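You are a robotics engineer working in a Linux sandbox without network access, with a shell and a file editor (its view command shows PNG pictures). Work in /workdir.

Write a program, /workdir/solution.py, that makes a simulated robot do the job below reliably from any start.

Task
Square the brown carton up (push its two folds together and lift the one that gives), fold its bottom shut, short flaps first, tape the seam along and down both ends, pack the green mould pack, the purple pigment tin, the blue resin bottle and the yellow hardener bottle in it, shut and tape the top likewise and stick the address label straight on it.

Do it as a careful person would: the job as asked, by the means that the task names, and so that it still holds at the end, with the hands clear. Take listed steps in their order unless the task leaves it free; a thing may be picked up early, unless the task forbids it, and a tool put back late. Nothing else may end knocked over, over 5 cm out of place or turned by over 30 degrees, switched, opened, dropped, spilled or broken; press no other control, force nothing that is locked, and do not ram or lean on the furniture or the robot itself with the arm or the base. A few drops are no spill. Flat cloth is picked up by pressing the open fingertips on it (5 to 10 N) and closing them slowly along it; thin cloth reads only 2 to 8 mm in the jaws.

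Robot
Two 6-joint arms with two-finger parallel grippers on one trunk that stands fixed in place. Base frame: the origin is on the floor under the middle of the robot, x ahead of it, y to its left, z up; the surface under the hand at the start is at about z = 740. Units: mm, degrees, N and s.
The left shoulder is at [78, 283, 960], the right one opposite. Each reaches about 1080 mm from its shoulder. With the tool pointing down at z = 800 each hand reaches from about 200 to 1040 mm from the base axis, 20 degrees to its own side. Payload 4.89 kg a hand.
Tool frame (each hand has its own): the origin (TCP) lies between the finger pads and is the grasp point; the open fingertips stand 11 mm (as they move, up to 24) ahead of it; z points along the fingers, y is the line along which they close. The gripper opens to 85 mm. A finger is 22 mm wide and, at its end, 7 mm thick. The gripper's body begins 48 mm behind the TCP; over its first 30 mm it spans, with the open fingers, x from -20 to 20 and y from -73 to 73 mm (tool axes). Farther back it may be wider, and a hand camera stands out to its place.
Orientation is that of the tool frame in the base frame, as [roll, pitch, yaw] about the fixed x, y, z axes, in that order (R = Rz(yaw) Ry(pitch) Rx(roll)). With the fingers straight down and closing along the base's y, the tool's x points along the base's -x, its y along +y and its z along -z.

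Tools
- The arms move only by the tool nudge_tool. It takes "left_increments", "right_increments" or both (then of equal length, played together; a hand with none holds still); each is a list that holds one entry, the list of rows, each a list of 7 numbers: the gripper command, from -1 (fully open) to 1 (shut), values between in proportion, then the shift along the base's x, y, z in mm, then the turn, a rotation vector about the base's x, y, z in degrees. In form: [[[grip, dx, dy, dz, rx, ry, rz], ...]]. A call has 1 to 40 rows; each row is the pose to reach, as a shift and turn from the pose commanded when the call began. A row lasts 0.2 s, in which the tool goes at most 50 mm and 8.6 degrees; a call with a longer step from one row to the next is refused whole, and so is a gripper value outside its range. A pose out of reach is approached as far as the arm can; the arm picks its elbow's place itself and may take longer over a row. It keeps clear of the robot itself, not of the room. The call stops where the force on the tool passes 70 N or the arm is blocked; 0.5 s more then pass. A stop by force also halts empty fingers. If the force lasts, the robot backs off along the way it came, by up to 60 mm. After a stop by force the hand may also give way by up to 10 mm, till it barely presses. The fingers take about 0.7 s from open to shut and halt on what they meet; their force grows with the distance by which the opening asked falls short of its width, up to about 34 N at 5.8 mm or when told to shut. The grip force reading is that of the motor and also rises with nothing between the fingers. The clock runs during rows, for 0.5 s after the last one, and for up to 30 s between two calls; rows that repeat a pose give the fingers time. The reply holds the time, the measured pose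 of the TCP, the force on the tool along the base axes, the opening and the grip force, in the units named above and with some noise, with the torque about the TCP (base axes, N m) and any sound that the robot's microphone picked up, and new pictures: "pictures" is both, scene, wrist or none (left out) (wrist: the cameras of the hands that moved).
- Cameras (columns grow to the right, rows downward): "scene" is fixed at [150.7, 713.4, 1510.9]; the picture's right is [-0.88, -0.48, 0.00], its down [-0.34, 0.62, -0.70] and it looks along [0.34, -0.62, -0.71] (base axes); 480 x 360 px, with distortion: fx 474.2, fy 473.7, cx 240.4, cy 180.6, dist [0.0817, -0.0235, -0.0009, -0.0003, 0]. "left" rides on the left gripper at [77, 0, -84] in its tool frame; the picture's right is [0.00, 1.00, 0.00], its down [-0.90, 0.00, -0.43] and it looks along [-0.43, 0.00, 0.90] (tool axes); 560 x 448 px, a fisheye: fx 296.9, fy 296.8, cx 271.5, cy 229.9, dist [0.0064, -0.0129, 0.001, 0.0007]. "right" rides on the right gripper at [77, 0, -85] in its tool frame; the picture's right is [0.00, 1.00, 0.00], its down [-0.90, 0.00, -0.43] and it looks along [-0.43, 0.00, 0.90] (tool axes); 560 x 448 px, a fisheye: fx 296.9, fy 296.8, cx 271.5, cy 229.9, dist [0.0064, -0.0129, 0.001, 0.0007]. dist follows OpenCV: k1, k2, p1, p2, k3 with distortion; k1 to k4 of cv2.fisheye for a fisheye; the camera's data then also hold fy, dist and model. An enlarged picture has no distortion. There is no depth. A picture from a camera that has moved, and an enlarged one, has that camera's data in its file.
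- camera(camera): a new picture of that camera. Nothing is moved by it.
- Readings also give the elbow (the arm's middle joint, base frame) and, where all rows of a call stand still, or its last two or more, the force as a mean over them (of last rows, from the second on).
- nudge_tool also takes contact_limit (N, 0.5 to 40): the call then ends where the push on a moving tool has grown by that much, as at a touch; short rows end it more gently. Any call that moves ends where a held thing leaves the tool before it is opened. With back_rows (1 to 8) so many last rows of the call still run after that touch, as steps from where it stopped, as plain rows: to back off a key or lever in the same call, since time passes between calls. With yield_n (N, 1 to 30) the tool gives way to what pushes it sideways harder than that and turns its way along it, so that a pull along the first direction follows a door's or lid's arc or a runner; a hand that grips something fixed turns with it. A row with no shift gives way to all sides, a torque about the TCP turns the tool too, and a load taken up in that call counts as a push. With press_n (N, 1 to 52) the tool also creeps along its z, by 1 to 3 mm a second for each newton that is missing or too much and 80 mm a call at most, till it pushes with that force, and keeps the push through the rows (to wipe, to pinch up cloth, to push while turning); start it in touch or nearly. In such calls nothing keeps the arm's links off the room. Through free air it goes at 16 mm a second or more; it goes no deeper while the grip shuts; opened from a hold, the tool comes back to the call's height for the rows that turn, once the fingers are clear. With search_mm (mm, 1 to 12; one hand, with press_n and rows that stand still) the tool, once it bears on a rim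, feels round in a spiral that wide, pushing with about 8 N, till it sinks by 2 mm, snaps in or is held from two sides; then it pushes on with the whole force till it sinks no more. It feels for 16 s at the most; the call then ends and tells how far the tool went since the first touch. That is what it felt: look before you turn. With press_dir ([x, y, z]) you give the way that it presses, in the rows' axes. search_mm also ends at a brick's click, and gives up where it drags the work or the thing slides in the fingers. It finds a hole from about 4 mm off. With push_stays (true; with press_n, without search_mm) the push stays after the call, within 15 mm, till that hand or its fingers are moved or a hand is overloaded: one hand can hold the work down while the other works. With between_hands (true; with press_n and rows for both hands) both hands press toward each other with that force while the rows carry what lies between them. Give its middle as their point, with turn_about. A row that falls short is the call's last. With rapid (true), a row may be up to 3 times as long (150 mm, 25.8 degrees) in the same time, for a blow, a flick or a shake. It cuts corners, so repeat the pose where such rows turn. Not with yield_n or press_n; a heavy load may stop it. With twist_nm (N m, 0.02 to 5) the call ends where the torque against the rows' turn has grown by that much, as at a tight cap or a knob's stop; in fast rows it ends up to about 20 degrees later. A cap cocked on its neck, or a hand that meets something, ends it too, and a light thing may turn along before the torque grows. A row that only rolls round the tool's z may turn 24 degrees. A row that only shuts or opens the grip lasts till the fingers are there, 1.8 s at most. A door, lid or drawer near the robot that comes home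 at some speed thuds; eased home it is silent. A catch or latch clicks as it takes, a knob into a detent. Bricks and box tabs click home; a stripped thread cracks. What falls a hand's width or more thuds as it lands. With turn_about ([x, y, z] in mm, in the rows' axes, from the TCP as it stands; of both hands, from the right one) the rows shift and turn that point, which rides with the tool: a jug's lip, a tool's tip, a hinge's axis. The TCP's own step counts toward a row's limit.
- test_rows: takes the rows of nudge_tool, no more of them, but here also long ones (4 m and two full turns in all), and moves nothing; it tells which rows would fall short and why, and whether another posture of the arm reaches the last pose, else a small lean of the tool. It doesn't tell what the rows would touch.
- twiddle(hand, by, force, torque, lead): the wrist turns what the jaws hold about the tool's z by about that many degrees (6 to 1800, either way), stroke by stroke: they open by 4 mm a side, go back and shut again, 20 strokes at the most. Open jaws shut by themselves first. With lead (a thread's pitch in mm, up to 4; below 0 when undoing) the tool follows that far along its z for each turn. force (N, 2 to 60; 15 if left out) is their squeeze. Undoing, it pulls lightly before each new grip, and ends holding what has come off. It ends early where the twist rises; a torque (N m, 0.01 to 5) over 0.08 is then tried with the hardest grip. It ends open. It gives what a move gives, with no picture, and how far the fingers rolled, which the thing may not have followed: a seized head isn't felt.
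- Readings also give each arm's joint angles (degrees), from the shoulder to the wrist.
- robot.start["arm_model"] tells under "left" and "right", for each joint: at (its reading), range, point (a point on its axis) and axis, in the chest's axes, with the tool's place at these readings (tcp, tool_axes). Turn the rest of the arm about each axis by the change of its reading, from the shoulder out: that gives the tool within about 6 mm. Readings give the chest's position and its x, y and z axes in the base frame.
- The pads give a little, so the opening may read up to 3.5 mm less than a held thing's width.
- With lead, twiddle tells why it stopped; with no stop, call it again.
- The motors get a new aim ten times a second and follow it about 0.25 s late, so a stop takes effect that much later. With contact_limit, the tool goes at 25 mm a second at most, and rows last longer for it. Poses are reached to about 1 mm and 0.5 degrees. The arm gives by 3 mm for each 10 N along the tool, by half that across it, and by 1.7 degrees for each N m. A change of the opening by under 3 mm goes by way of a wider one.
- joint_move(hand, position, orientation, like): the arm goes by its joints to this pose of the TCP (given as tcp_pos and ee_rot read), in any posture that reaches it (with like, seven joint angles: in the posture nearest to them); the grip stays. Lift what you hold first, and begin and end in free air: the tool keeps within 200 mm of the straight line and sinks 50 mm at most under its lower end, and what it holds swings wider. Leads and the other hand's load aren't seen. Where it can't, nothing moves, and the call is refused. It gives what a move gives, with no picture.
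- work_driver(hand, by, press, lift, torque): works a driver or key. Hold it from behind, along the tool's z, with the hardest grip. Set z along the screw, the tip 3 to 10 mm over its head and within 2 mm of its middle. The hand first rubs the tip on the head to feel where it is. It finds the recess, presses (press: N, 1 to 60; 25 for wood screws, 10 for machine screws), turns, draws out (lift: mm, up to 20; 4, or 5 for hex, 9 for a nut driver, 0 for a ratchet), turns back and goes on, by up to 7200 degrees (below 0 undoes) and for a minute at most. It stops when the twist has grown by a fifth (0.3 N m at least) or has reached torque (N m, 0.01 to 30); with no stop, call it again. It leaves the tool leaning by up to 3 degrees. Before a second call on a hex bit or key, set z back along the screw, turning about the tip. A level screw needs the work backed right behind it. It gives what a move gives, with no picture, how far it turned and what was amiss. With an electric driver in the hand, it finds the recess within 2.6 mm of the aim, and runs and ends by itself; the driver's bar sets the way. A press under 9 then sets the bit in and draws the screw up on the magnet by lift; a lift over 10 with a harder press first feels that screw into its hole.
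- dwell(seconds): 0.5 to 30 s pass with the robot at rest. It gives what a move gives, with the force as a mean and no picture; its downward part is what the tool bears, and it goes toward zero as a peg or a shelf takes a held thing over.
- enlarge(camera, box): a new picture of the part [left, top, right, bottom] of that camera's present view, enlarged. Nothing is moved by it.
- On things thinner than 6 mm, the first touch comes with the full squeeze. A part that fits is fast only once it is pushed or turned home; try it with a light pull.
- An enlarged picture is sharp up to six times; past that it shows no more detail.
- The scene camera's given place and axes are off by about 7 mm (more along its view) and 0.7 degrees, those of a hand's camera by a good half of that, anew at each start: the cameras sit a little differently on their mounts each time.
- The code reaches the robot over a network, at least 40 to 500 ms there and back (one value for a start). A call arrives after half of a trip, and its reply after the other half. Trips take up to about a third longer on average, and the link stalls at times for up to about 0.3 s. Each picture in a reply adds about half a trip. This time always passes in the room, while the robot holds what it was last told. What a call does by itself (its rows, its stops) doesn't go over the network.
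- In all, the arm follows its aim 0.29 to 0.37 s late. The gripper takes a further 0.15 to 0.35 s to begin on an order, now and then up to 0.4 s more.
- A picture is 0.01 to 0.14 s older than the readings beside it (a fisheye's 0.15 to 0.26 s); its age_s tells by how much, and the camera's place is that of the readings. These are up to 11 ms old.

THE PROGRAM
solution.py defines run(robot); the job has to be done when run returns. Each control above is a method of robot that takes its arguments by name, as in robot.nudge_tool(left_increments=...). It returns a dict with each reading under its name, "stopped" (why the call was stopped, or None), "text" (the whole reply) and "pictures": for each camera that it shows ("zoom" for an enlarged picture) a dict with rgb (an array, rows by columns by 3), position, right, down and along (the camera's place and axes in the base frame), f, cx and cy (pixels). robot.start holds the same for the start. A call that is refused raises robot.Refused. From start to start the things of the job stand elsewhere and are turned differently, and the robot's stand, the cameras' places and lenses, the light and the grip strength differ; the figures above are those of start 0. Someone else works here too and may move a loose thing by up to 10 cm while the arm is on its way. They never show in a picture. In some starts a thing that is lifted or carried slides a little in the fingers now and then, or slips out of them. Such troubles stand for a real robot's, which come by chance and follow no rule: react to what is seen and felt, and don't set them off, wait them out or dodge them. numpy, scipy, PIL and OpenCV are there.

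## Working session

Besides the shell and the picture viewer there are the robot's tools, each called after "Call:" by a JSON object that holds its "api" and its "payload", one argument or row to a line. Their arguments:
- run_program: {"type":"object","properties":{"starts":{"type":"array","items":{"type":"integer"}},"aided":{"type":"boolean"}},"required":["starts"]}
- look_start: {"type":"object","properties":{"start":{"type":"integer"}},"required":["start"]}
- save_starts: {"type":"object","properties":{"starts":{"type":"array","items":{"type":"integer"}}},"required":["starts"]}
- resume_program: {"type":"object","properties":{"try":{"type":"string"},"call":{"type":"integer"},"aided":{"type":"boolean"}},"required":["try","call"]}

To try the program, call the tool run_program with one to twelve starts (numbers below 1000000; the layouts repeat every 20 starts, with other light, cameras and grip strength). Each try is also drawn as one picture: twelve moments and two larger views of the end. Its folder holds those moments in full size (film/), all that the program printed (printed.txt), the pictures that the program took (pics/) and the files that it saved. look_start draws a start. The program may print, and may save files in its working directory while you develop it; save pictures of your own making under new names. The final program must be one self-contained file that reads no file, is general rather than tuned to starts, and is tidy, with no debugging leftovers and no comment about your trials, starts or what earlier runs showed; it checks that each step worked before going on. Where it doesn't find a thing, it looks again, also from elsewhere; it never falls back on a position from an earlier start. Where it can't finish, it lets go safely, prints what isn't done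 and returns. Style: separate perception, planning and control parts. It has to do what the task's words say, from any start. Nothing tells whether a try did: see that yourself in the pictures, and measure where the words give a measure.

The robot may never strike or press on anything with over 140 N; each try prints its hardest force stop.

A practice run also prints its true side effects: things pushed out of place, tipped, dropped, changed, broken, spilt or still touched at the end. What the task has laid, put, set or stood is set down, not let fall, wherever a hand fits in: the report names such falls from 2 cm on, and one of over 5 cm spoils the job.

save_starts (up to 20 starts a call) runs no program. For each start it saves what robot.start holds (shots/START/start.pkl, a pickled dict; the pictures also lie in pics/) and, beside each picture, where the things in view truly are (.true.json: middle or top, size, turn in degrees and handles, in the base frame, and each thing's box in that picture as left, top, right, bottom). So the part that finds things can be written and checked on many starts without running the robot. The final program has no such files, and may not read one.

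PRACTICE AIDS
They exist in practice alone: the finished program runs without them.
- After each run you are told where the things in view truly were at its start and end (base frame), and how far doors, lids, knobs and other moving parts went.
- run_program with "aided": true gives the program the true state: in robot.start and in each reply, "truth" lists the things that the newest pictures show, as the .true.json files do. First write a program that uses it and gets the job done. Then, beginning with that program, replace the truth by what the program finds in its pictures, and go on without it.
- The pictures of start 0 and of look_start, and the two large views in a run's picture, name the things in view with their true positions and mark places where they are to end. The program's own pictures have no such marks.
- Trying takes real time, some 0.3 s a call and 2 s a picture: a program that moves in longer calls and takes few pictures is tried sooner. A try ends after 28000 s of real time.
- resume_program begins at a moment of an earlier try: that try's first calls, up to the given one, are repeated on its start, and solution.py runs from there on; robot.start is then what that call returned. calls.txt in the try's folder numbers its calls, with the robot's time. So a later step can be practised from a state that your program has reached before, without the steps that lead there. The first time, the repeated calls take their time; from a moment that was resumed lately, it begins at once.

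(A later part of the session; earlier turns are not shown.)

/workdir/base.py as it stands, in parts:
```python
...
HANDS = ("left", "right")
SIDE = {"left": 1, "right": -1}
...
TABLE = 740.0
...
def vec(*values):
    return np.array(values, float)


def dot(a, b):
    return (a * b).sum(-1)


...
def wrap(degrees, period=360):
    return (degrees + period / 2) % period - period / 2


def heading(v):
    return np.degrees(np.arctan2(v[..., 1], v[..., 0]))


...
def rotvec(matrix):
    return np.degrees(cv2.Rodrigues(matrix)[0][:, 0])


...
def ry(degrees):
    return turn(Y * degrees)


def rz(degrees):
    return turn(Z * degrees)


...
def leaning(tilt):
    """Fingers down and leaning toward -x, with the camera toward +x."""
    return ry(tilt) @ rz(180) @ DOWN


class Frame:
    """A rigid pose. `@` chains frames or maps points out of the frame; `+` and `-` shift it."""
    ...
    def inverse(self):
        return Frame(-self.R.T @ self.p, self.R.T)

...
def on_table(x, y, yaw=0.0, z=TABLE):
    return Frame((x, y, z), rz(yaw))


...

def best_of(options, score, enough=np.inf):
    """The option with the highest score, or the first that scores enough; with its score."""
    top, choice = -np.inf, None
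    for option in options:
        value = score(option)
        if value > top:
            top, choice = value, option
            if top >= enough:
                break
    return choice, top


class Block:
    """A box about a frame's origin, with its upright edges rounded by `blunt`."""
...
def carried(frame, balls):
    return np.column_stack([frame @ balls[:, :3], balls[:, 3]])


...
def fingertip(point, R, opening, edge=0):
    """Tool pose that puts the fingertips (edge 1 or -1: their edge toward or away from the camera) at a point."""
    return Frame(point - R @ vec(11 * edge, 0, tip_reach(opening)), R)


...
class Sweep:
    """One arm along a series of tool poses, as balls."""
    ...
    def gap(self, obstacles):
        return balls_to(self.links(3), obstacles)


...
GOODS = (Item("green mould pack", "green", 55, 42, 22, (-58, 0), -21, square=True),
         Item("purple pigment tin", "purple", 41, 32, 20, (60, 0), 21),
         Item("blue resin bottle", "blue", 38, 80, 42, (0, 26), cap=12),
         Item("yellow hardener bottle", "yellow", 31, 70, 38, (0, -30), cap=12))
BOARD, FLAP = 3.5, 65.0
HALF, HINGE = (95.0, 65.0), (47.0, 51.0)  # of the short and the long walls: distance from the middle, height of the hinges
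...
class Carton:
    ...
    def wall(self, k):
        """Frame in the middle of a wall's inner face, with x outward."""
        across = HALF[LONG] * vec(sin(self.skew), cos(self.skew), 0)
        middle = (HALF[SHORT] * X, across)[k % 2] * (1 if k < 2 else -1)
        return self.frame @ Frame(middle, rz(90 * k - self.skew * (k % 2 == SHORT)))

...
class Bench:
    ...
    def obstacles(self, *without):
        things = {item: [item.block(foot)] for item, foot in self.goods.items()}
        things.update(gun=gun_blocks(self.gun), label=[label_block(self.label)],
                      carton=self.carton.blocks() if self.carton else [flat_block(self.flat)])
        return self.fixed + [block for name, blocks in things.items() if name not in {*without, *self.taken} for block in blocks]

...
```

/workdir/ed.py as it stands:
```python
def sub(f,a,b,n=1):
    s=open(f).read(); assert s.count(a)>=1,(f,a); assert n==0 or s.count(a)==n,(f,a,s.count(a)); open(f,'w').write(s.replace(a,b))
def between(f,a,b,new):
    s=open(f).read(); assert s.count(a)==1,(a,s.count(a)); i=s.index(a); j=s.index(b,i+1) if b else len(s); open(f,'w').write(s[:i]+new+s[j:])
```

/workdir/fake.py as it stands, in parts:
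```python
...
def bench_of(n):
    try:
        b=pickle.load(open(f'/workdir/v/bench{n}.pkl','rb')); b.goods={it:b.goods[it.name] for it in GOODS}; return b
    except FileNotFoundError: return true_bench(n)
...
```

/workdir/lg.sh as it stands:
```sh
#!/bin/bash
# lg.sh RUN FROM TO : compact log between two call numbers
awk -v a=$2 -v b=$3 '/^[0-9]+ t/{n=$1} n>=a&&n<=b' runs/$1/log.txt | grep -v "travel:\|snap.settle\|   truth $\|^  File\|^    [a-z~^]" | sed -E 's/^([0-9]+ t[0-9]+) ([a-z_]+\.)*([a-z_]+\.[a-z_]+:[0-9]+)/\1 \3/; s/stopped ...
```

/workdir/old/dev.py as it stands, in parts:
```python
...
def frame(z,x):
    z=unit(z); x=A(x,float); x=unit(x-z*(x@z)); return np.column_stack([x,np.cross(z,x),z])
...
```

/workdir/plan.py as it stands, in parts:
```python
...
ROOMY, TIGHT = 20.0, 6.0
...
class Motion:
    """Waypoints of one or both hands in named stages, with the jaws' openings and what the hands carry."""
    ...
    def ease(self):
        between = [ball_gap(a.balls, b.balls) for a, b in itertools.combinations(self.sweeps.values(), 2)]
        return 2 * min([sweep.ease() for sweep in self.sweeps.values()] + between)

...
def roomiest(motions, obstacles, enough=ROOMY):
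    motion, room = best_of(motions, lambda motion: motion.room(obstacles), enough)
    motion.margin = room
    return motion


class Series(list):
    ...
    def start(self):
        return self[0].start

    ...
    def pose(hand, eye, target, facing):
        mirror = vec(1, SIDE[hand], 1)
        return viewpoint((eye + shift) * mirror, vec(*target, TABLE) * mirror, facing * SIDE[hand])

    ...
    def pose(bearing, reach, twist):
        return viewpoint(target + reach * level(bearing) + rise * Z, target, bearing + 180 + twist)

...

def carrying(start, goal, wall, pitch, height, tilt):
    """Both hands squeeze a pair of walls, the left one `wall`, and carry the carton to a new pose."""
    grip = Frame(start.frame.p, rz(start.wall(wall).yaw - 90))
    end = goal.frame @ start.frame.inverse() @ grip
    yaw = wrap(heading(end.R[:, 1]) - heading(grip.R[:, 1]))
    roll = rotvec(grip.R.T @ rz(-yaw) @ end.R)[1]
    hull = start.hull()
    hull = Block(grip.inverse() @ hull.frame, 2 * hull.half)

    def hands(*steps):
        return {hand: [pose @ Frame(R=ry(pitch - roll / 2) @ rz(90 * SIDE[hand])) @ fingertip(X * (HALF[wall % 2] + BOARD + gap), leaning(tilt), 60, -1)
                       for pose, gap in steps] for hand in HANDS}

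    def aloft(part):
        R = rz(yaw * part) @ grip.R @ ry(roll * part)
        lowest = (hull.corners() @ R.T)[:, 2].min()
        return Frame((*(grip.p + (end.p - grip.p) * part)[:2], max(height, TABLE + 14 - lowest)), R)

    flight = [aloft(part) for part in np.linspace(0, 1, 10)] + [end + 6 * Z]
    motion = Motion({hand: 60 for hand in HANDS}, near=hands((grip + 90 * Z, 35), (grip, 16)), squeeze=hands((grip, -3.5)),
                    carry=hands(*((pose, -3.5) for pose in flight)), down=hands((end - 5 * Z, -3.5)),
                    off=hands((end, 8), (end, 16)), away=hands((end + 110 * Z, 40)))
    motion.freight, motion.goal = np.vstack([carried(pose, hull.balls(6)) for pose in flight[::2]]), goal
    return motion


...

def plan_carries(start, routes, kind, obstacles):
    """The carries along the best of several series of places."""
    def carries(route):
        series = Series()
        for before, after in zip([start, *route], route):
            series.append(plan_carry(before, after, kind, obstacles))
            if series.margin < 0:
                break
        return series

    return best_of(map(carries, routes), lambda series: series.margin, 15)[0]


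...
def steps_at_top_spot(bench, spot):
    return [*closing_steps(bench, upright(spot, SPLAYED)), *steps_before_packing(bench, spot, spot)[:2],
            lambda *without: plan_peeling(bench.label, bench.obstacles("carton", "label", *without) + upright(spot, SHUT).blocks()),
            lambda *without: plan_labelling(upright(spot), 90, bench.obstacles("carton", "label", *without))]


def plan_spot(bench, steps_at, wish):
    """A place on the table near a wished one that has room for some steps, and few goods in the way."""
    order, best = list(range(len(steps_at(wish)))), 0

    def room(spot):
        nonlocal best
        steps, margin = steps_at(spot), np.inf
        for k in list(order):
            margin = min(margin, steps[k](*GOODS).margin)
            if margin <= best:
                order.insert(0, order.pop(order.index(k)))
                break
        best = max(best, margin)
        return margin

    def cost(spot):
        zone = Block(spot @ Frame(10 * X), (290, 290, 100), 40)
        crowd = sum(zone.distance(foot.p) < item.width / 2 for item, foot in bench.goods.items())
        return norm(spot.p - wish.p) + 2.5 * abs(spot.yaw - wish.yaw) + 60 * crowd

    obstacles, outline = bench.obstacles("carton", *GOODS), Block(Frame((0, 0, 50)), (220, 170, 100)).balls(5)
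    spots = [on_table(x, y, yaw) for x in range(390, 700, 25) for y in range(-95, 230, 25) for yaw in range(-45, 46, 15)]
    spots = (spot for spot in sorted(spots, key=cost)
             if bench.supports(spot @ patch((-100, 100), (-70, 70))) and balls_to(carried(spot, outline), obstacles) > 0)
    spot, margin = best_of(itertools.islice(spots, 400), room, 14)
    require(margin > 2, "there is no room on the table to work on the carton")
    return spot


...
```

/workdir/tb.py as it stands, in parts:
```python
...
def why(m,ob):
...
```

```bash
cd /workdir; export OMP_NUM_THREADS=1; python3 - <<'E'
from ed import *
between('plan.py','def carrying(','def plan_carries(','''class Carry:
    """Both hands squeeze a pair of walls, the left one `wall`, and carry the carton to a new pose."""

    def __init__(self, start, goal, wall, pitch, tilt):
        self.start, self.goal, self.grip = start, goal, Frame(start.frame.p, rz(start.wall(wall).yaw - 90))
        self.end = goal.frame @ start.frame.inverse() @ self.grip
        self.yaw = wrap(heading(self.end.R[:, 1]) - heading(self.grip.R[:, 1]))
        self.roll = rotvec(self.grip.R.T @ rz(-self.yaw) @ self.end.R)[1]
        self.sides = {hand: Frame(R=ry(pitch - self.roll / 2) @ rz(90 * SIDE[hand])) for hand in HANDS}
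        self.touch = fingertip(X * (HALF[wall % 2] + BOARD), leaning(tilt), 60, -1)

    def hands(self, *steps):
        """The hands' poses for poses of the carton, each with the gap to its walls."""
        return {hand: [pose @ side @ (self.touch + gap * X) for pose, gap in steps] for hand, side in self.sides.items()}

    def room_at_ends(self, obstacles):
        sweeps = [Sweep(hand, path, 60) for hand, path in self.hands((self.grip, 16), (self.end, 16)).items()]
        return min(min(2 * sweep.ease(), sweep.gap(obstacles)) for sweep in sweeps)

    def motion(self, height):
        grip, end, hands = self.grip, self.end, self.hands
        hull = self.start.hull()
        hull = Block(grip.inverse() @ hull.frame, 2 * hull.half)
        corners, balls = hull.corners(), hull.balls(6)

        def aloft(part):
            R = rz(self.yaw * part) @ grip.R @ ry(self.roll * part)
            return Frame((*(grip.p + (end.p - grip.p) * part)[:2], max(height, TABLE + 14 - (corners @ R[2]).min())), R)

        flight = [aloft(part) for part in np.linspace(0, 1, 10)] + [end + 6 * Z]
        motion = Motion({hand: 60 for hand in HANDS}, near=hands((grip + 90 * Z, 35), (grip, 16)), squeeze=hands((grip, -3.5)),
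                        carry=hands(*((pose, -3.5) for pose in flight)), down=hands((end - 5 * Z, -3.5)),
                        off=hands((end, 8), (end, 16)), away=hands((end + 110 * Z, 40)))
        motion.freight, motion.goal = np.vstack([carried(pose, balls) for pose in flight[::2]]), self.goal
        return motion


def plan_carry(start, goal, kind, obstacles):
    left = max((kind, kind + 2), key=lambda k: dot(start.wall(k).R[:, 0], vec(0.3, 1, 0)))
    walls = [left] if abs(start.wall(left).R[1, 0]) > 0.5 else [left, (left + 2) % 4]
    carries = [Carry(start, goal, wall, pitch, tilt) for tilt in (25, 35) for wall in walls for pitch in (10, 0, 20, -8, -15, -22, 30)]
    rooms = [min(carry.room_at_ends(obstacles), ROOMY + 5) for carry in carries]
    best = None
    for room, carry in sorted(zip(rooms, carries), key=lambda option: -option[0]):
        if best and (best.margin >= min(room - 1, ROOMY) or room < 0):
            break
        motion = roomiest(map(carry.motion, (0, 900, 955) if room > 0 else (0,)), obstacles, min(room - 1, ROOMY))
        best = motion if best is None or motion.margin > best.margin else best
    return best


''')
sub('base.py','''def best_of(options, score, enough=np.inf):
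    """The option with the highest score, or the first that scores enough; with its score."""
    top, choice = -np.inf, None
    for option in options:
        value = score(option)
        if value > top:
            top, choice = value, option
            if top >= enough:
                break
    return choice, top
''','''def best_of(options, score, enough=np.inf, patience=np.inf):
    """The option with the highest score, with that score.

    The search ends at one that scores enough; after `patience` options half of that is enough."""
    top, choice = -np.inf, None
    for count, option in enumerate(options):
        value = score(option)
        if value > top:
            top, choice = value, option
        if top >= enough / (1 + min(count / patience, 1)):
            break
    return choice, top
''')
sub('plan.py','best_of(itertools.islice(spots, 400), room, 14)','best_of(itertools.islice(spots, 400), room, 14, 200)')
sub('plan.py','''                best = max(best, margin)''' if False else '''            if margin <= best:''','''            if margin <= best + 0.5:''')
sub('plan.py','''                order.insert(0, order.pop(order.index(k)))
                break
        best = max(best, margin)
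''','''                order.insert(0, order.pop(order.index(k)))
                return -np.inf
        best = margin
''')
E
(timeout 280 python3 fake.py 0 2 1 4 & timeout 280 python3 fake.py 6 7 11 13 15; wait)
```

```text
6 490,30,0 490,30,0 sim 784 calls 366 pics 95 cpu 31 bl45 gr9 | ca6 ca24 | ca14 ca26 ca17 | ca26 ca45 | gu21 ca38 | ca30 ca23 | ca45 | gr26 | pu30 | bl27 | ye45 | ca26 ca44 | gu45 ca15 | la16 |
0 415,80,0 465,55,0 sim 774 calls 374 pics 98 cpu 135 pu14 bl24 ye28 | ca45 ca15 | ca26 ca43 ca45 | ca26 ca45 | gu24 ca38 | ca22 ca17 | ca33 | gr26 | pu15 | bl23 | ye26 | ca26 ca29 | gu45 ca17 | la42 |
2 465,55,0 515,55,0 sim 740 calls 353 pics 92 cpu 19 ye24 gr29 | ca37 | ca25 ca25 ca45 | ca26 ca45 | gu38 ca38 | ca45 ca22 | ca45 | gr20 | pu28 | bl18 | ye23 | ca26 ca45 | gu45 ca38 | la37 |
    carton l lim40(j5@21/22) self350 fore114 trunk100 table143 | r lim97(j2@9/22) self230 fore88 trunk99 table143 | mutual12 | ob 4 [ 14. 424. 330.] ball [706. -46. 919.  21.] [465.  30. 856.] [465.  30. 740.]
7 465,30,-15 465,30,-30 sim 753 calls 346 pics 89 cpu 158 gr21 | ca17 | ca22 ca18 ca4 | ca26 ca45 | gu33 ca36 | ca37 ca10 | ca42 | gr21 | pu45 | bl26 | ye32 | ca26 ca36 | gu45 ca5 | la32 |
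1 465,5,-15 515,55,0 sim 780 calls 387 pics 101 cpu 59 gr29 bl24 | gr24 ca45 gr23 ca25 | ca27 ca32 ca35 | ca26 ca45 | gu25 ca38 | ca39 ca32 | ca45 | gr23 | pu19 | bl24 | ye18 | ca26 ca45 | gu45 ca33 | la28 |
11 565,30,0 565,30,0 sim 754 calls 356 pics 91 cpu 32 gr27 pu45 bl23 | ca16 | ca25 ca45 | ca21 ca45 | gu13 ca38 | ca45 ca39 | ca45 | gr40 | pu18 | bl24 | ye27 | ca21 ca45 | gu29 ca38 | la23 |
```

```bash
cd /workdir; export OMP_NUM_THREADS=1; cat > t1.py <<'E'
from plan import *
import plan,time,sys
from fake import bench_of
from tb import why
b=bench_of(int(sys.argv[1]))
cnt={}
def timed(spot):
    st=steps_at_top_spot(b,spot)
    def w(k,f):
        def g(*a):
            t=time.time(); r=f(*a); c=cnt.setdefault(k,[0,0,-99]); c[0]+=1; c[1]+=time.time()-t; c[2]=max(c[2],r.margin); return r
        return g
    return [w(k,f) for k,f in enumerate(st)]
s=plan_spot(b,timed,on_table(515,30)); print(s.p,s.yaw,{k:np.round(v,0).tolist() for k,v in cnt.items()})
for k,f in enumerate(steps_at_top_spot(b,s)):
    m=f(*GOODS); print(k,round(m.margin))
    if m.margin<14:
        for x in (m if isinstance(m,Series) else [m]): print('    ',why(x,b.obstacles('carton','gun','label',*GOODS)))
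E
timeout 400 python3 t1.py 7
```

```text
[465.  30. 740.] -29.999999999999996 {0: [212.0, 22.0, 38.0], 1: [5.0, 0.0, 45.0], 2: [5.0, 0.0, 26.0], 3: [5.0, 0.0, 45.0], 4: [23.0, 24.0, 33.0], 5: [4.0, 0.0, 45.0], 6: [4.0, 0.0, 32.0], 7: [53.0, 5.0, 45.0]}
0 5
     l lim158(j2@2/16) self342 fore119 trunk100 table161 | r lim160(j2@15/16) self366 fore140 trunk100 table198 | mutual33 | ob 12 [ 14. 424. 330.] ball [647. -75. 867.  27.]
     r lim141(j2@3/10) self341 fore12 trunk100 table156 | ob 155 [ 14. 424. 330.] ball [494.  32. 860.  13.]
     l lim291(j2@2/24) self486 fore119 trunk100 table163 | r lim139(j2@10/24) self345 fore3 trunk31 table86 | mutual19 | ob 121 [ 14. 424. 330.] ball [541.  31. 855.   6.]
1 45
2 26
3 36
4 6
     l lim81(j2@16/22) self203 fore133 trunk100 table115 | r lim89(j2@19/22) self224 fore48 trunk99 table115 | mutual134 | ob 6 [ 14. 424. 330.] ball [ 753.  112. 1002.   43.]
     l lim105(j2@14/22) self257 fore132 trunk100 table71 | r lim81(j2@21/22) self208 fore51 trunk52 table71 | mutual134 | ob 18 [ 14. 424. 330.] ball [727. 127. 984.  43.]
5 42
6 32
7 14
```

```bash
cd /workdir; cat solution.py
```

```text
import sys; sys.path.insert(0,'/workdir')
import dev
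def run(robot): dev.play(robot)
```

Call:
{"api": "run_program", "payload": {
  "starts": [1,2,3,16],
  "aided": true
}}

```text
start 1: the program ran to its end; ended at 188 s after 72 calls; force stops 0; side effects: none; picture: runs/045_start1/film.png
truly, at the start (base frame, mm): brown carton middle [447.0, 82.0, 742.0], turned -90.0 degrees; green mould pack middle [417.0, -212.0, 761.0], turned 111.0 degrees; brown carton inside top [402.0, 82.0, 808.0], turned -90.0 degrees; purple pigment tin middle [272.0, -282.0, 756.0], turned -17.0 degrees; blue resin bottle middle [498.0, -220.0, 780.0], turned 26.0 degrees; yellow hardener bottle middle [616.0, -124.0, 775.0], turned 17.0 degrees; address label middle [649.0, -198.0, 815.0], turned -106.0 degrees; red cottage roof middle [582.0, -338.0, 771.0], turned -90.0 degrees; red tape gun middle [538.0, 261.0, 769.0], turned -1.0 degrees; upper cottage storey middle [485.0, -308.0, 767.0], turned -110.0 degrees; lower cottage storey middle [407.0, -353.0, 763.0], turned -75.0 degrees; brown carton left top flap middle [527.0, 112.0, 748.0], turned to 0.0 degrees (shut 90.0, open 0.0); garden base middle [482.0, -538.0, 753.0], turned -90.0 degrees; garden leaflet middle [776.0, -538.0, 873.0], turned -90.0 degrees; label feeder middle [726.0, -220.0, 808.0], turned -106.0 degrees; carton leaflet middle [811.0, 110.0, 873.0], turned -88.0 degrees
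truly, at the end (base frame, mm): brown carton middle [446.0, 61.0, 742.0], turned -90.0 degrees; green mould pack middle [402.0, -233.0, 761.0], turned 123.0 degrees; brown carton inside top [402.0, 60.0, 808.0], turned -90.0 degrees; purple pigment tin middle [272.0, -282.0, 756.0], turned -17.0 degrees; blue resin bottle middle [538.0, -239.0, 780.0], turned 26.0 degrees; yellow hardener bottle middle [616.0, -124.0, 775.0], turned 17.0 degrees; address label middle [649.0, -198.0, 815.0], turned -106.0 degrees; upper cottage storey middle [485.0, -308.0, 767.0], turned -110.0 degrees; lower cottage storey middle [407.0, -353.0, 763.0], turned -75.0 degrees; red turret top middle [332.0, -293.0, 754.0], turned -90.0 degrees; brown carton right wall middle [446.0, -100.0, 744.0], turned to 2.0 degrees (shut 90.0, open 0.0); brown carton right bottom flap middle [366.0, -100.0, 744.0], turned to -0.0 degrees (shut 90.0, open 0.0); battery tea light middle [322.0, -373.0, 757.0], turned -90.0 degrees; brown carton left top flap middle [526.0, 91.0, 748.0], turned to 0.0 degrees (shut 90.0, open 0.0); brown carton back wall middle [446.0, -69.0, 750.0], turned to 178.0 degrees (shut 90.0, open 0.0); brown carton front top flap middle [530.0, 61.0, 742.0], turned to 0.1 degrees (shut 90.0, open 0.0)
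truly, parts that move: brown carton left top flap turns from 90 (shut) to 0 (open) degrees: 0 at the start, 0 to 0 on the way, 0 at the end; light switch rocker turns from -7 (shut) to 7 (open) degrees: 7 at the start, 7 to 7 on the way, 7 at the end; brown carton front top flap turns from 90 (shut) to 0 (open) degrees: 0 at the start, 0 to 0.1 on the way, 0.1 at the end; brown carton left wall turns from 90 (shut) to 0 (open) degrees: 2 at the start, 2 to 2 on the way, 2 at the end; brown carton left bottom flap turns from 90 (shut) to 0 (open) degrees: 0 at the start, 0 to 0 on the way, 0 at the end; brown carton back top flap turns from 90 (shut) to 0 (open) degrees: 0 at the start, 0 to 0 on the way, 0 at the end; brown carton back wall turns from 90 (shut) to 0 (open) degrees: 178 at the start, 178 to 178 on the way, 178 at the end; brown carton back bottom flap turns from 90 (shut) to 0 (open) degrees: 0 at the start, 0 to 0 on the way, 0 at the end
FAILED square the carton up Lost('it slipped out of the right hand')
clock 186.5 calls 71

start 2: the program ran to its end; ended at 829 s after 317 calls; force stops 0; side effects: none; picture: runs/045_start2/film.png
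truly, at the start (base frame, mm): brown carton middle [531.0, 69.0, 742.0], turned -175.0 degrees; green mould pack middle [449.0, -122.0, 761.0], turned 175.0 degrees; brown carton inside top [527.0, 113.0, 808.0], turned -175.0 degrees; purple pigment tin middle [349.0, -123.0, 756.0], turned -8.0 degrees; blue resin bottle middle [663.0, -154.0, 780.0], turned 180.0 degrees; yellow hardener bottle middle [655.0, 114.0, 775.0], turned 112.0 degrees; address label middle [687.0, -88.0, 815.0], turned -90.0 degrees; garden leaflet middle [826.0, -438.0, 873.0], turned -90.0 degrees; red tape gun middle [540.0, 376.0, 769.0], turned 0.0 degrees; red cottage roof middle [632.0, -238.0, 771.0], turned -90.0 degrees; brown carton left bottom flap middle [555.0, 151.0, 748.0], turned to 0.0 degrees (shut 90.0, open 0.0); brown carton front bottom flap middle [524.0, 152.0, 742.0], turned to 0.0 degrees (shut 90.0, open 0.0); label feeder middle [767.0, -88.0, 808.0], turned -90.0 degrees; upper cottage storey middle [535.0, -208.0, 767.0], turned -110.0 degrees; garden base middle [532.0, -438.0, 753.0], turned -90.0 degrees; brown carton left wall middle [561.0, 71.0, 748.0], turned to 2.0 degrees (shut 90.0, open 0.0)
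truly, at the end (base frame, mm): brown carton middle [508.0, 125.0, 792.0], turned 4.0 degrees; green mould pack middle [446.0, 52.0, 768.0], turned -87.0 degrees; blue resin bottle middle [510.0, 84.0, 784.0], turned -161.0 degrees; yellow hardener bottle middle [505.0, 29.0, 778.0], turned -4.0 degrees; address label middle [687.0, -88.0, 815.0], turned -90.0 degrees; brown carton front top flap middle [508.0, 121.0, 876.0], turned to 6.3 degrees (shut 90.0, open 0.0); brown carton back top flap middle [517.0, -5.0, 876.0], turned to 6.4 degrees (shut 90.0, open 0.0); brown carton left top flap middle [449.0, 54.0, 844.0], turned to 82.2 degrees (shut 90.0, open 0.0); brown carton right top flap middle [576.0, 62.0, 842.0], turned to 84.4 degrees (shut 90.0, open 0.0); brown carton back wall middle [517.0, -9.0, 792.0], turned to 90.2 degrees (shut 90.0, open 0.0); brown carton right wall middle [609.0, 64.0, 792.0], turned to 89.8 degrees (shut 90.0, open 0.0); brown carton left wall middle [416.0, 51.0, 792.0], turned to 89.8 degrees (shut 90.0, open 0.0); brown carton right bottom flap middle [576.0, 62.0, 745.0], turned to 89.7 degrees (shut 90.0, open 0.0); brown carton left bottom flap middle [449.0, 54.0, 745.0], turned to 89.7 degrees (shut 90.0, open 0.0); red turret top middle [382.0, -193.0, 754.0], turned -90.0 degrees; upper cottage storey middle [535.0, -208.0, 767.0], turned -110.0 degrees
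truly, parts that move: brown carton left bottom flap turns from 90 (shut) to 0 (open) degrees: 0 at the start, 0 to 159.8 on the way, 89.7 at the end; brown carton front bottom flap turns from 90 (shut) to 0 (open) degrees: 0 at the start, -2.9 to 90.6 on the way, 90 at the end; brown carton left wall turns from 90 (shut) to 0 (open) degrees: 2 at the start, 2 to 134.7 on the way, 89.8 at the end; brown carton back bottom flap turns from 90 (shut) to 0 (open) degrees: 0 at the start, 0 to 90.4 on the way, 90 at the end; light switch rocker turns from -7 (shut) to 7 (open) degrees: 7 at the start, 7 to 7 on the way, 7 at the end; brown carton left top flap turns from 90 (shut) to 0 (open) degrees: 0 at the start, 0 to 137.1 on the way, 82.2 at the end; brown carton front top flap turns from 90 (shut) to 0 (open) degrees: 0 at the start, -105.8 to 28.4 on the way, 6.3 at the end; brown carton back top flap turns from 90 (shut) to 0 (open) degrees: 0 at the start, -107 to 28.7 on the way, 6.4 at the end
FAILED fold its top shut Failed('the flaps do not stay folded')
clock 826.3 calls 316

start 3: the program ran to its end; ended at 545 s after 208 calls; force stops 0; side effects: none; picture: runs/045_start3/film.png
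truly, at the start (base frame, mm): brown carton middle [484.0, 70.0, 742.0], turned -93.0 degrees; green mould pack middle [357.0, -225.0, 761.0], turned -91.0 degrees; brown carton inside top [440.0, 72.0, 808.0], turned -93.0 degrees; purple pigment tin middle [335.0, -40.0, 756.0], turned 156.0 degrees; blue resin bottle middle [656.0, -36.0, 780.0], turned -128.0 degrees; yellow hardener bottle middle [556.0, -219.0, 775.0], turned -7.0 degrees; address label middle [655.0, -194.0, 815.0], turned -86.0 degrees; upper cottage storey middle [535.0, -308.0, 767.0], turned -110.0 degrees; red cottage roof middle [632.0, -338.0, 771.0], turned -90.0 degrees; lower cottage storey middle [457.0, -353.0, 763.0], turned -75.0 degrees; red tape gun middle [503.0, 263.0, 769.0], turned 3.0 degrees; label feeder middle [735.0, -189.0, 808.0], turned -86.0 degrees; garden base middle [532.0, -538.0, 753.0], turned -90.0 degrees; red turret top middle [382.0, -293.0, 754.0], turned -90.0 degrees; brown carton left top flap middle [566.0, 96.0, 748.0], turned to 0.0 degrees (shut 90.0, open 0.0); battery tea light middle [372.0, -373.0, 757.0], turned -90.0 degrees
truly, at the end (base frame, mm): brown carton middle [513.0, 116.0, 792.0], turned 0.0 degrees; green mould pack middle [368.0, -207.0, 761.0], turned -103.0 degrees; brown carton inside top [512.0, 49.0, 748.0], turned 0.0 degrees; purple pigment tin middle [335.0, -40.0, 756.0], turned 156.0 degrees; blue resin bottle middle [712.0, -34.0, 780.0], turned -37.0 degrees; yellow hardener bottle middle [556.0, -219.0, 775.0], turned -7.0 degrees; address label middle [655.0, -194.0, 815.0], turned -86.0 degrees; brown carton back top flap middle [519.0, -45.0, 863.0], turned to -53.5 degrees (shut 90.0, open 0.0); brown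 carton front top flap middle [513.0, 143.0, 862.0], turned to -55.9 degrees (shut 90.0, open 0.0); brown carton left top flap middle [419.0, 49.0, 872.0], turned to 0.0 degrees (shut 90.0, open 0.0); brown carton back wall middle [519.0, -18.0, 792.0], turned to 92.9 degrees (shut 90.0, open 0.0); red turret top middle [382.0, -293.0, 754.0], turned -90.0 degrees; brown carton right top flap middle [612.0, 49.0, 872.0], turned to 0.0 degrees (shut 90.0, open 0.0); brown carton left wall middle [419.0, 49.0, 792.0], turned to 87.1 degrees (shut 90.0, open 0.0); upper cottage storey middle [535.0, -308.0, 767.0], turned -110.0 degrees; lower cottage storey middle [457.0, -353.0, 763.0], turned -75.0 degrees
truly, parts that move: brown carton left top flap turns from 90 (shut) to 0 (open) degrees: 0 at the start, 0 to 0 on the way, 0 at the end; brown carton left wall turns from 90 (shut) to 0 (open) degrees: 2 at the start, 2 to 134.5 on the way, 87.1 at the end; brown carton front top flap turns from 90 (shut) to 0 (open) degrees: 0 at the start, -106.1 to 1.3 on the way, -55.9 at the end; brown carton left bottom flap turns from 90 (shut) to 0 (open) degrees: 0 at the start, 0 to 154.4 on the way, 91.6 at the end; brown carton right bottom flap turns from 90 (shut) to 0 (open) degrees: -0 at the start, -0 to 152.8 on the way, 90.2 at the end; brown carton front bottom flap turns from 90 (shut) to 0 (open) degrees: 0 at the start, -2 to 90.5 on the way, 90.4 at the end; light switch rocker turns from -7 (shut) to 7 (open) degrees: 7 at the start, 7 to 7 on the way, 7 at the end; brown carton back top flap turns from 90 (shut) to 0 (open) degrees: 0 at the start, -102.2 to 1 on the way, -53.5 at the end
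FAILED pack the green mould pack Lost('it slipped out of the right hand')
clock 543.9 calls 207

start 16: the program ran to its end; ended at 792 s after 292 calls; force stops 0; side effects: none; picture: runs/045_start16/film.png
truly, at the start (base frame, mm): green mould pack middle [725.0, -134.0, 761.0], turned -34.0 degrees; brown carton inside top [594.0, 123.0, 808.0], turned -105.0 degrees; purple pigment tin middle [662.0, -194.0, 756.0], turned 132.0 degrees; blue resin bottle middle [781.0, -10.0, 780.0], turned -19.0 degrees; yellow hardener bottle middle [725.0, -269.0, 775.0], turned 35.0 degrees; address label middle [896.0, 44.0, 815.0], turned -36.0 degrees; red tape gun middle [527.0, 334.0, 769.0], turned 34.0 degrees; red turret top middle [760.0, -220.0, 754.0], turned -45.0 degrees; battery tea light middle [810.0, -284.0, 757.0], turned -45.0 degrees; fir tree middle [872.0, -339.0, 773.0], turned -45.0 degrees; brown carton left bottom flap middle [568.0, 162.0, 748.0], turned to 0.0 degrees (shut 90.0, open 0.0); lower cottage storey middle [856.0, -209.0, 763.0], turned -30.0 degrees; brown carton left wall middle [645.0, 141.0, 748.0], turned to 2.0 degrees (shut 90.0, open 0.0); carton leaflet middle [833.0, 419.0, 873.0], turned -45.0 degrees; brown carton front bottom flap middle [556.0, 133.0, 742.0], turned to 0.0 degrees (shut 90.0, open 0.0); light switch rocker middle [909.0, 485.0, 1193.0], turned to 7.0 degrees (shut -7.0, open 7.0)
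truly, at the end (base frame, mm): brown carton middle [565.0, 111.0, 792.0], turned 1.0 degrees; purple pigment tin middle [619.0, 48.0, 763.0], turned 27.0 degrees; blue resin bottle middle [567.0, 69.0, 783.0], turned -133.0 degrees; yellow hardener bottle middle [564.0, 17.0, 779.0], turned -97.0 degrees; address label middle [896.0, 44.0, 815.0], turned -36.0 degrees; brown carton back top flap middle [567.0, -19.0, 876.0], turned to 6.3 degrees (shut 90.0, open 0.0); brown carton front top flap middle [565.0, 108.0, 876.0], turned to 6.3 degrees (shut 90.0, open 0.0); brown carton right top flap middle [630.0, 45.0, 844.0], turned to 82.3 degrees (shut 90.0, open 0.0); brown carton left top flap middle [502.0, 44.0, 843.0], turned to 82.7 degrees (shut 90.0, open 0.0); brown carton back wall middle [567.0, -23.0, 792.0], turned to 90.1 degrees (shut 90.0, open 0.0); brown carton left wall middle [469.0, 43.0, 792.0], turned to 89.9 degrees (shut 90.0, open 0.0); brown carton right wall middle [663.0, 45.0, 792.0], turned to 89.9 degrees (shut 90.0, open 0.0); brown carton right bottom flap middle [630.0, 45.0, 745.0], turned to 89.6 degrees (shut 90.0, open 0.0); brown carton front bottom flap middle [565.0, 78.0, 742.0], turned to 90.0 degrees (shut 90.0, open 0.0); red tape gun middle [526.0, 335.0, 769.0], turned 34.0 degrees; carton leaflet middle [833.0, 419.0, 873.0], turned -45.0 degrees
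truly, parts that move: brown carton left bottom flap turns from 90 (shut) to 0 (open) degrees: 0 at the start, 0 to 153.8 on the way, 89.6 at the end; brown carton left wall turns from 90 (shut) to 0 (open) degrees: 2 at the start, 2 to 134.8 on the way, 89.9 at the end; brown carton front bottom flap turns from 90 (shut) to 0 (open) degrees: 0 at the start, 0 to 90.5 on the way, 90 at the end; light switch rocker turns from -7 (shut) to 7 (open) degrees: 7 at the start, 7 to 7 on the way, 7 at the end; brown carton left top flap turns from 90 (shut) to 0 (open) degrees: 0 at the start, 0 to 137.5 on the way, 82.7 at the end; brown carton front top flap turns from 90 (shut) to 0 (open) degrees: 0 at the start, -105.7 to 31.1 on the way, 6.3 at the end; brown carton back bottom flap turns from 90 (shut) to 0 (open) degrees: 0 at the start, -0.3 to 90.4 on the way, 90 at the end; brown carton back wall turns from 90 (shut) to 0 (open) degrees: 178 at the start, 45.2 to 178 on the way, 90.1 at the end
FAILED fold its top shut Failed('the flaps do not stay folded')
clock 789.5 calls 291
```

```bash
cd /workdir; ./lg.sh 045_start1 14 80 150 | grep -v "truth" | grep -v "down:\|touch:\|lift:"; grep -n "=====" runs/045_start{2,3,16}/log.txt | cut -d: -f1,3 | cut -c6-; ./lg.sh 045_start3 196 220 150| grep -v "truth"
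```

```text
 find green mould pack got-true [-1.2 1.3] -0.4 | known-true [-0.9 0.5] -0.5 | got-known [-0.3 0.9] 0.0 0.1s
 approached green mould pack margin 28
16 t60 park.grasp:349 r[416 -208 829]e[-1.1 3. 1.3] F[-0.3 -0.9 0.1] o70.9 
 find green mould pack got-true [-15.1 -4.1] -0.1 | known-true [-0.9 0.5] -0.5 | got-known [-14.2 -4.6] 0.4 0.1s
 !! OVERRULED
18 t64 park.grasp:349 r[415 -211 783]e[-2.1 0.6 0.8] F[0.3 0.6 0.7] o70.9 
19 t67 grasp.grip:311 r[415 -211 784]e[-2.1 0.6 1.1] F[-0.3 -0. 2.1] o54.2 
24 t84 set_down.grip:340 r[356 -212 800]e[-0.1 -0.3 -0.2] F[0.2 -0.1 0.1] o65.2 
 ** moved green mould pack [417.0, -212.0, 761.0] -> [357.0, -212.0, 761.0] yaw 111.0 111.0 tilt 0
 find green mould pack got-true [-1.3 1.8] -0.0 | known-true [-0.9 0.5] -0.5 | got-known [-0.4 1.4] 0.5 0.1s
 find blue resin bottle got-true [-1.5 1.2] 0.0 | known-true [-1. 1.2] 0.0 | got-known [-0.5 0. ] 0.0 0.1s
 approached blue resin bottle margin 24
29 t91 park.grasp:349 r[494 -218 850]e[-3.6 0.1 1.2] F[0.2 -0.2 0.2] o54.5 
 find blue resin bottle got-true [-2. 0.8] 0.0 | known-true [-1. 1.2] 0.0 | got-known [-1. -0.5] 0.0 0.1s
31 t95 park.grasp:349 r[501 -218 804]e[3. 0.5 0.3] F[0.8 0.5 -0.1] o54.5 
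32 t97 grasp.grip:311 r[501 -218 804]e[3. 0.3 0.2] F[0.1 0.1 0.1] o37.3 
37 t116 set_down.grip:340 r[541 -238 804]e[-0.5 -0.5 -0.1] F[0.2 0. 0. ] o48.5 
 ** moved blue resin bottle [498.0, -220.0, 780.0] -> [538.0, -239.0, 780.0] yaw 26.0 26.0 tilt 0
 find blue resin bottle got-true [-1.2 1.2] -0.0 | known-true [-1. 0.2] 0.0 | got-known [-0.2 1. ] -0.0 0.1s
===== 1 square the carton up after call 39
 find green mould pack got-true [-1.2 1.6] -0.4 | known-true [-0.9 0.5] -0.5 | got-known [-0.3 1.2] 0.1 0.1s
 approached green mould pack margin 24
42 t125 park.grasp:349 r[358 -212 827]e[0.5 -1. -0.1] F[-0.7 -0.1 0.1] o71.0 
 find green mould pack got-true [-14.8 -4.1] 1.5 | known-true [-0.9 0.5] -0.5 | got-known [-13.9 -4.5] 2.0 0.1s
 !! OVERRULED
44 t129 park.grasp:349 r[355 -212 782]e[-2.5 -1. 0. ] F[0.1 0.3 -0.1] o71.0 
45 t131 grasp.grip:311 r[354 -212 783]e[-2.7 -1. 0.2] F[-0.1 0. 0.5] o54.4 
50 t140 set_down.grip:340 r[394 -232 783]e[-0.1 -0.1 0. ] F[-0.1 0.1 0.1] o65.3 
 ** moved green mould pack [357.0, -212.0, 761.0] -> [396.0, -232.0, 761.0] yaw 111.0 111.0 tilt 0
 find green mould pack got-true [-6.4 -0.3] -1.9 | known-true [0.1 0.5] -0.5 | got-known [-6.5 -0.8] -1.4 0.1s
 !! OVERRULED
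 find carton got-true None | known-true None | got-known [-1.3 -0.6] -0.2 0.8s
 approached carton margin 45
55 t149 make_room_for_squaring.drag:396 l[446 21 775]e[-1. 0.9 3.8] F[-0.8 0. -0.6] o85.3 
56 t150 make_room_for_squaring.drag:396 l[447 20 762] F[0.3 0.5 0.7] o85.3 STOP 6l force on the
57 t152 press.shift:77 l[447 20 762]e[0.1 -0.3 2.4] F[-1.1 0.6 6.7] o85.4 
58 t154 press.shift:77 l[447 20 762]e[0.1 -0.1 3.4] F[0.1 -0.8 7.4] o85.4 
59 t155 press.shift:77 l[447 20 762]e[0.1 -0.1 4.1] F[-0.2 -0.5 9.7] o85.4 
60 t157 make_room_for_squaring.drag:396 l[446 -9 761]e[-0.6 0.5 3.4] F[-0.2 5.1 9.2] o86.9 
61 t158 drag.shift:387 l[447 -12 867]e[-0.2 -2.2 -0.4] F[-0.2 0.1 -0.3] o85.4 
 find carton got-true [-0.2 -0.7] 0.0 | known-true [0.8 -8.9] 0.1 | got-known [-1. 8.3] -0.1 1.2s
 find green mould pack got-true [-2.6 0.9] -1.9 | known-true [0.1 0.5] -0.5 | got-known [-2.7 0.4] -1.4 0.1s
 approached green mould pack margin 29
66 t170 park.grasp:349 r[396 -231 827]e[-1.4 -0.2 -0.7] F[0.9 -0.2 0.3] o71.0 
 find green mould pack got-true [-14.8 -3.7] -0.0 | known-true [0.1 0.5] -0.5 | got-known [-14.9 -4.2] 0.5 0.1s
 !! OVERRULED
68 t174 park.grasp:349 r[396 -230 783]e[-0.9 0.8 0.1] F[-0.6 -0.1 -0.1] o71.0 
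69 t176 grasp.grip:311 r[396 -230 783]e[-1. 0.8 0.4] F[-0.1 -0.2 0.2] o54.0 
FAILED square the carton up Lost('it slipped out of the right hand') Traceback (most recent call last):
 ~~~~^^
work.Lost: it slipped out of the right hand

 ** moved green mould pack [396.0, -232.0, 761.0] -> [402.0, -233.0, 761.0] yaw 111.0 123.0 tilt 0
045_start2/log.txt:===== 0 find the things after call 0
045_start2/log.txt:===== 1 square the carton up after call 39
045_start2/log.txt:===== 2 stand it bottom up after call 53
045_start2/log.txt:===== 3 fold its bottom shut after call 86
045_start2/log.txt:===== 4 tape its bottom after call 111
045_start2/log.txt:===== 5 turn it over after call 173
045_start2/log.txt:===== 6 open its top wide after call 194
045_start2/log.txt:===== 7 pack the green mould pack after call 203
045_start2/log.txt:===== 8 pack the purple pigment tin after call 217
045_start2/log.txt:===== 9 pack the blue resin bottle after call 231
045_start2/log.txt:===== 10 pack the yellow hardener bottle after call 245
045_start2/log.txt:===== 11 fold its top shut after call 259
045_start3/log.txt:===== 0 find the things after call 0
045_start3/log.txt:===== 1 square the carton up after call 26
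045_start3/log.txt:===== 2 stand it bottom up after call 50
045_start3/log.txt:===== 3 fold its bottom shut after call 81
045_start3/log.txt:===== 4 tape its bottom after call 106
045_start3/log.txt:===== 5 turn it over after call 170
045_start3/log.txt:===== 6 open its top wide after call 190
045_start3/log.txt:===== 7 pack the green mould pack after call 199
045_start16/log.txt:===== 0 find the things after call 0
045_start16/log.txt:===== 1 square the carton up after call 13
045_start16/log.txt:===== 2 stand it bottom up after call 27
045_start16/log.txt:===== 3 fold its bottom shut after call 59
045_start16/log.txt:===== 4 tape its bottom after call 84
045_start16/log.txt:===== 5 turn it over after call 148
045_start16/log.txt:===== 6 open its top wide after call 169
045_start16/log.txt:===== 7 pack the green mould pack after call 178
045_start16/log.txt:===== 8 pack the purple pigment tin after call 192
045_start16/log.txt:===== 9 pack the blue resin bottle after call 206
045_start16/log.txt:===== 10 pack the yellow hardener bottle after call 220
045_start16/log.txt:===== 11 fold its top shut after call 234
196 t521 splay:506 l[511 130 910]e[-2.8 2.6 1.7] F[0.5 0.4 -0.5] o60.0 r[515 -61 910]e[1.5 1. 1.9] F[0.6 0.4 0.7] o60.5 
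197 t522 splay:506 l[511 128 989]e[-2.8 1.5 0.6] F[0.3 0.3 -0.7] o60.0 r[516 -61 992]e[2.4 1. 3.1] F[-0.4 0.6 0.1] o60.5 
 place_carton [513.2 48.5 794.5] yaw 0.4 score 0.40 upper [0. -81. 0. -39.]
 place_carton [512.6 48.8 794.5] yaw 0.4 score 0.49 upper [0. -58. 0. -54.]
===== 7 pack the green mould pack after call 199
 find green mould pack got-true [-1.4 0.9] -0.1 | known-true [-0.8 1.1] 0.0 | got-known [-0.6 -0.2] -0.1 0.1s
 approached green mould pack margin 16
202 t534 pack.grasp:368 r[359 -221 826]e[3.2 -0. -1.7] F[-0.2 -1. -0.2] o71.1 
 find green mould pack got-true [-1.6 0.9] -0.0 | known-true [-0.8 1.1] 0.0 | got-known [-0.7 -0.3] -0.0 0.1s
204 t538 pack.grasp:368 r[357 -221 781]e[0.4 -0.1 -1.4] F[-0.2 -1.1 -0.1] o71.1 
205 t540 grasp.grip:311 r[357 -221 781]e[0.6 -0.1 -1.1] F[-0.2 -0.1 1.7] o54.4 
206 t542 pack.lift:369 r[355 -221 911]e[-1.3 0.5 -1.5] F[0.5 -0.4 -0.9] o54.4 
FAILED pack the green mould pack Lost('it slipped out of the right hand') Traceback (most recent call last):
 ~~~~^^
work.Lost: it slipped out of the right hand

 ** moved green mould pack [357.0, -225.0, 761.0] -> [368.0, -207.0, 761.0] yaw -91.0 -103.0 tilt 0
```

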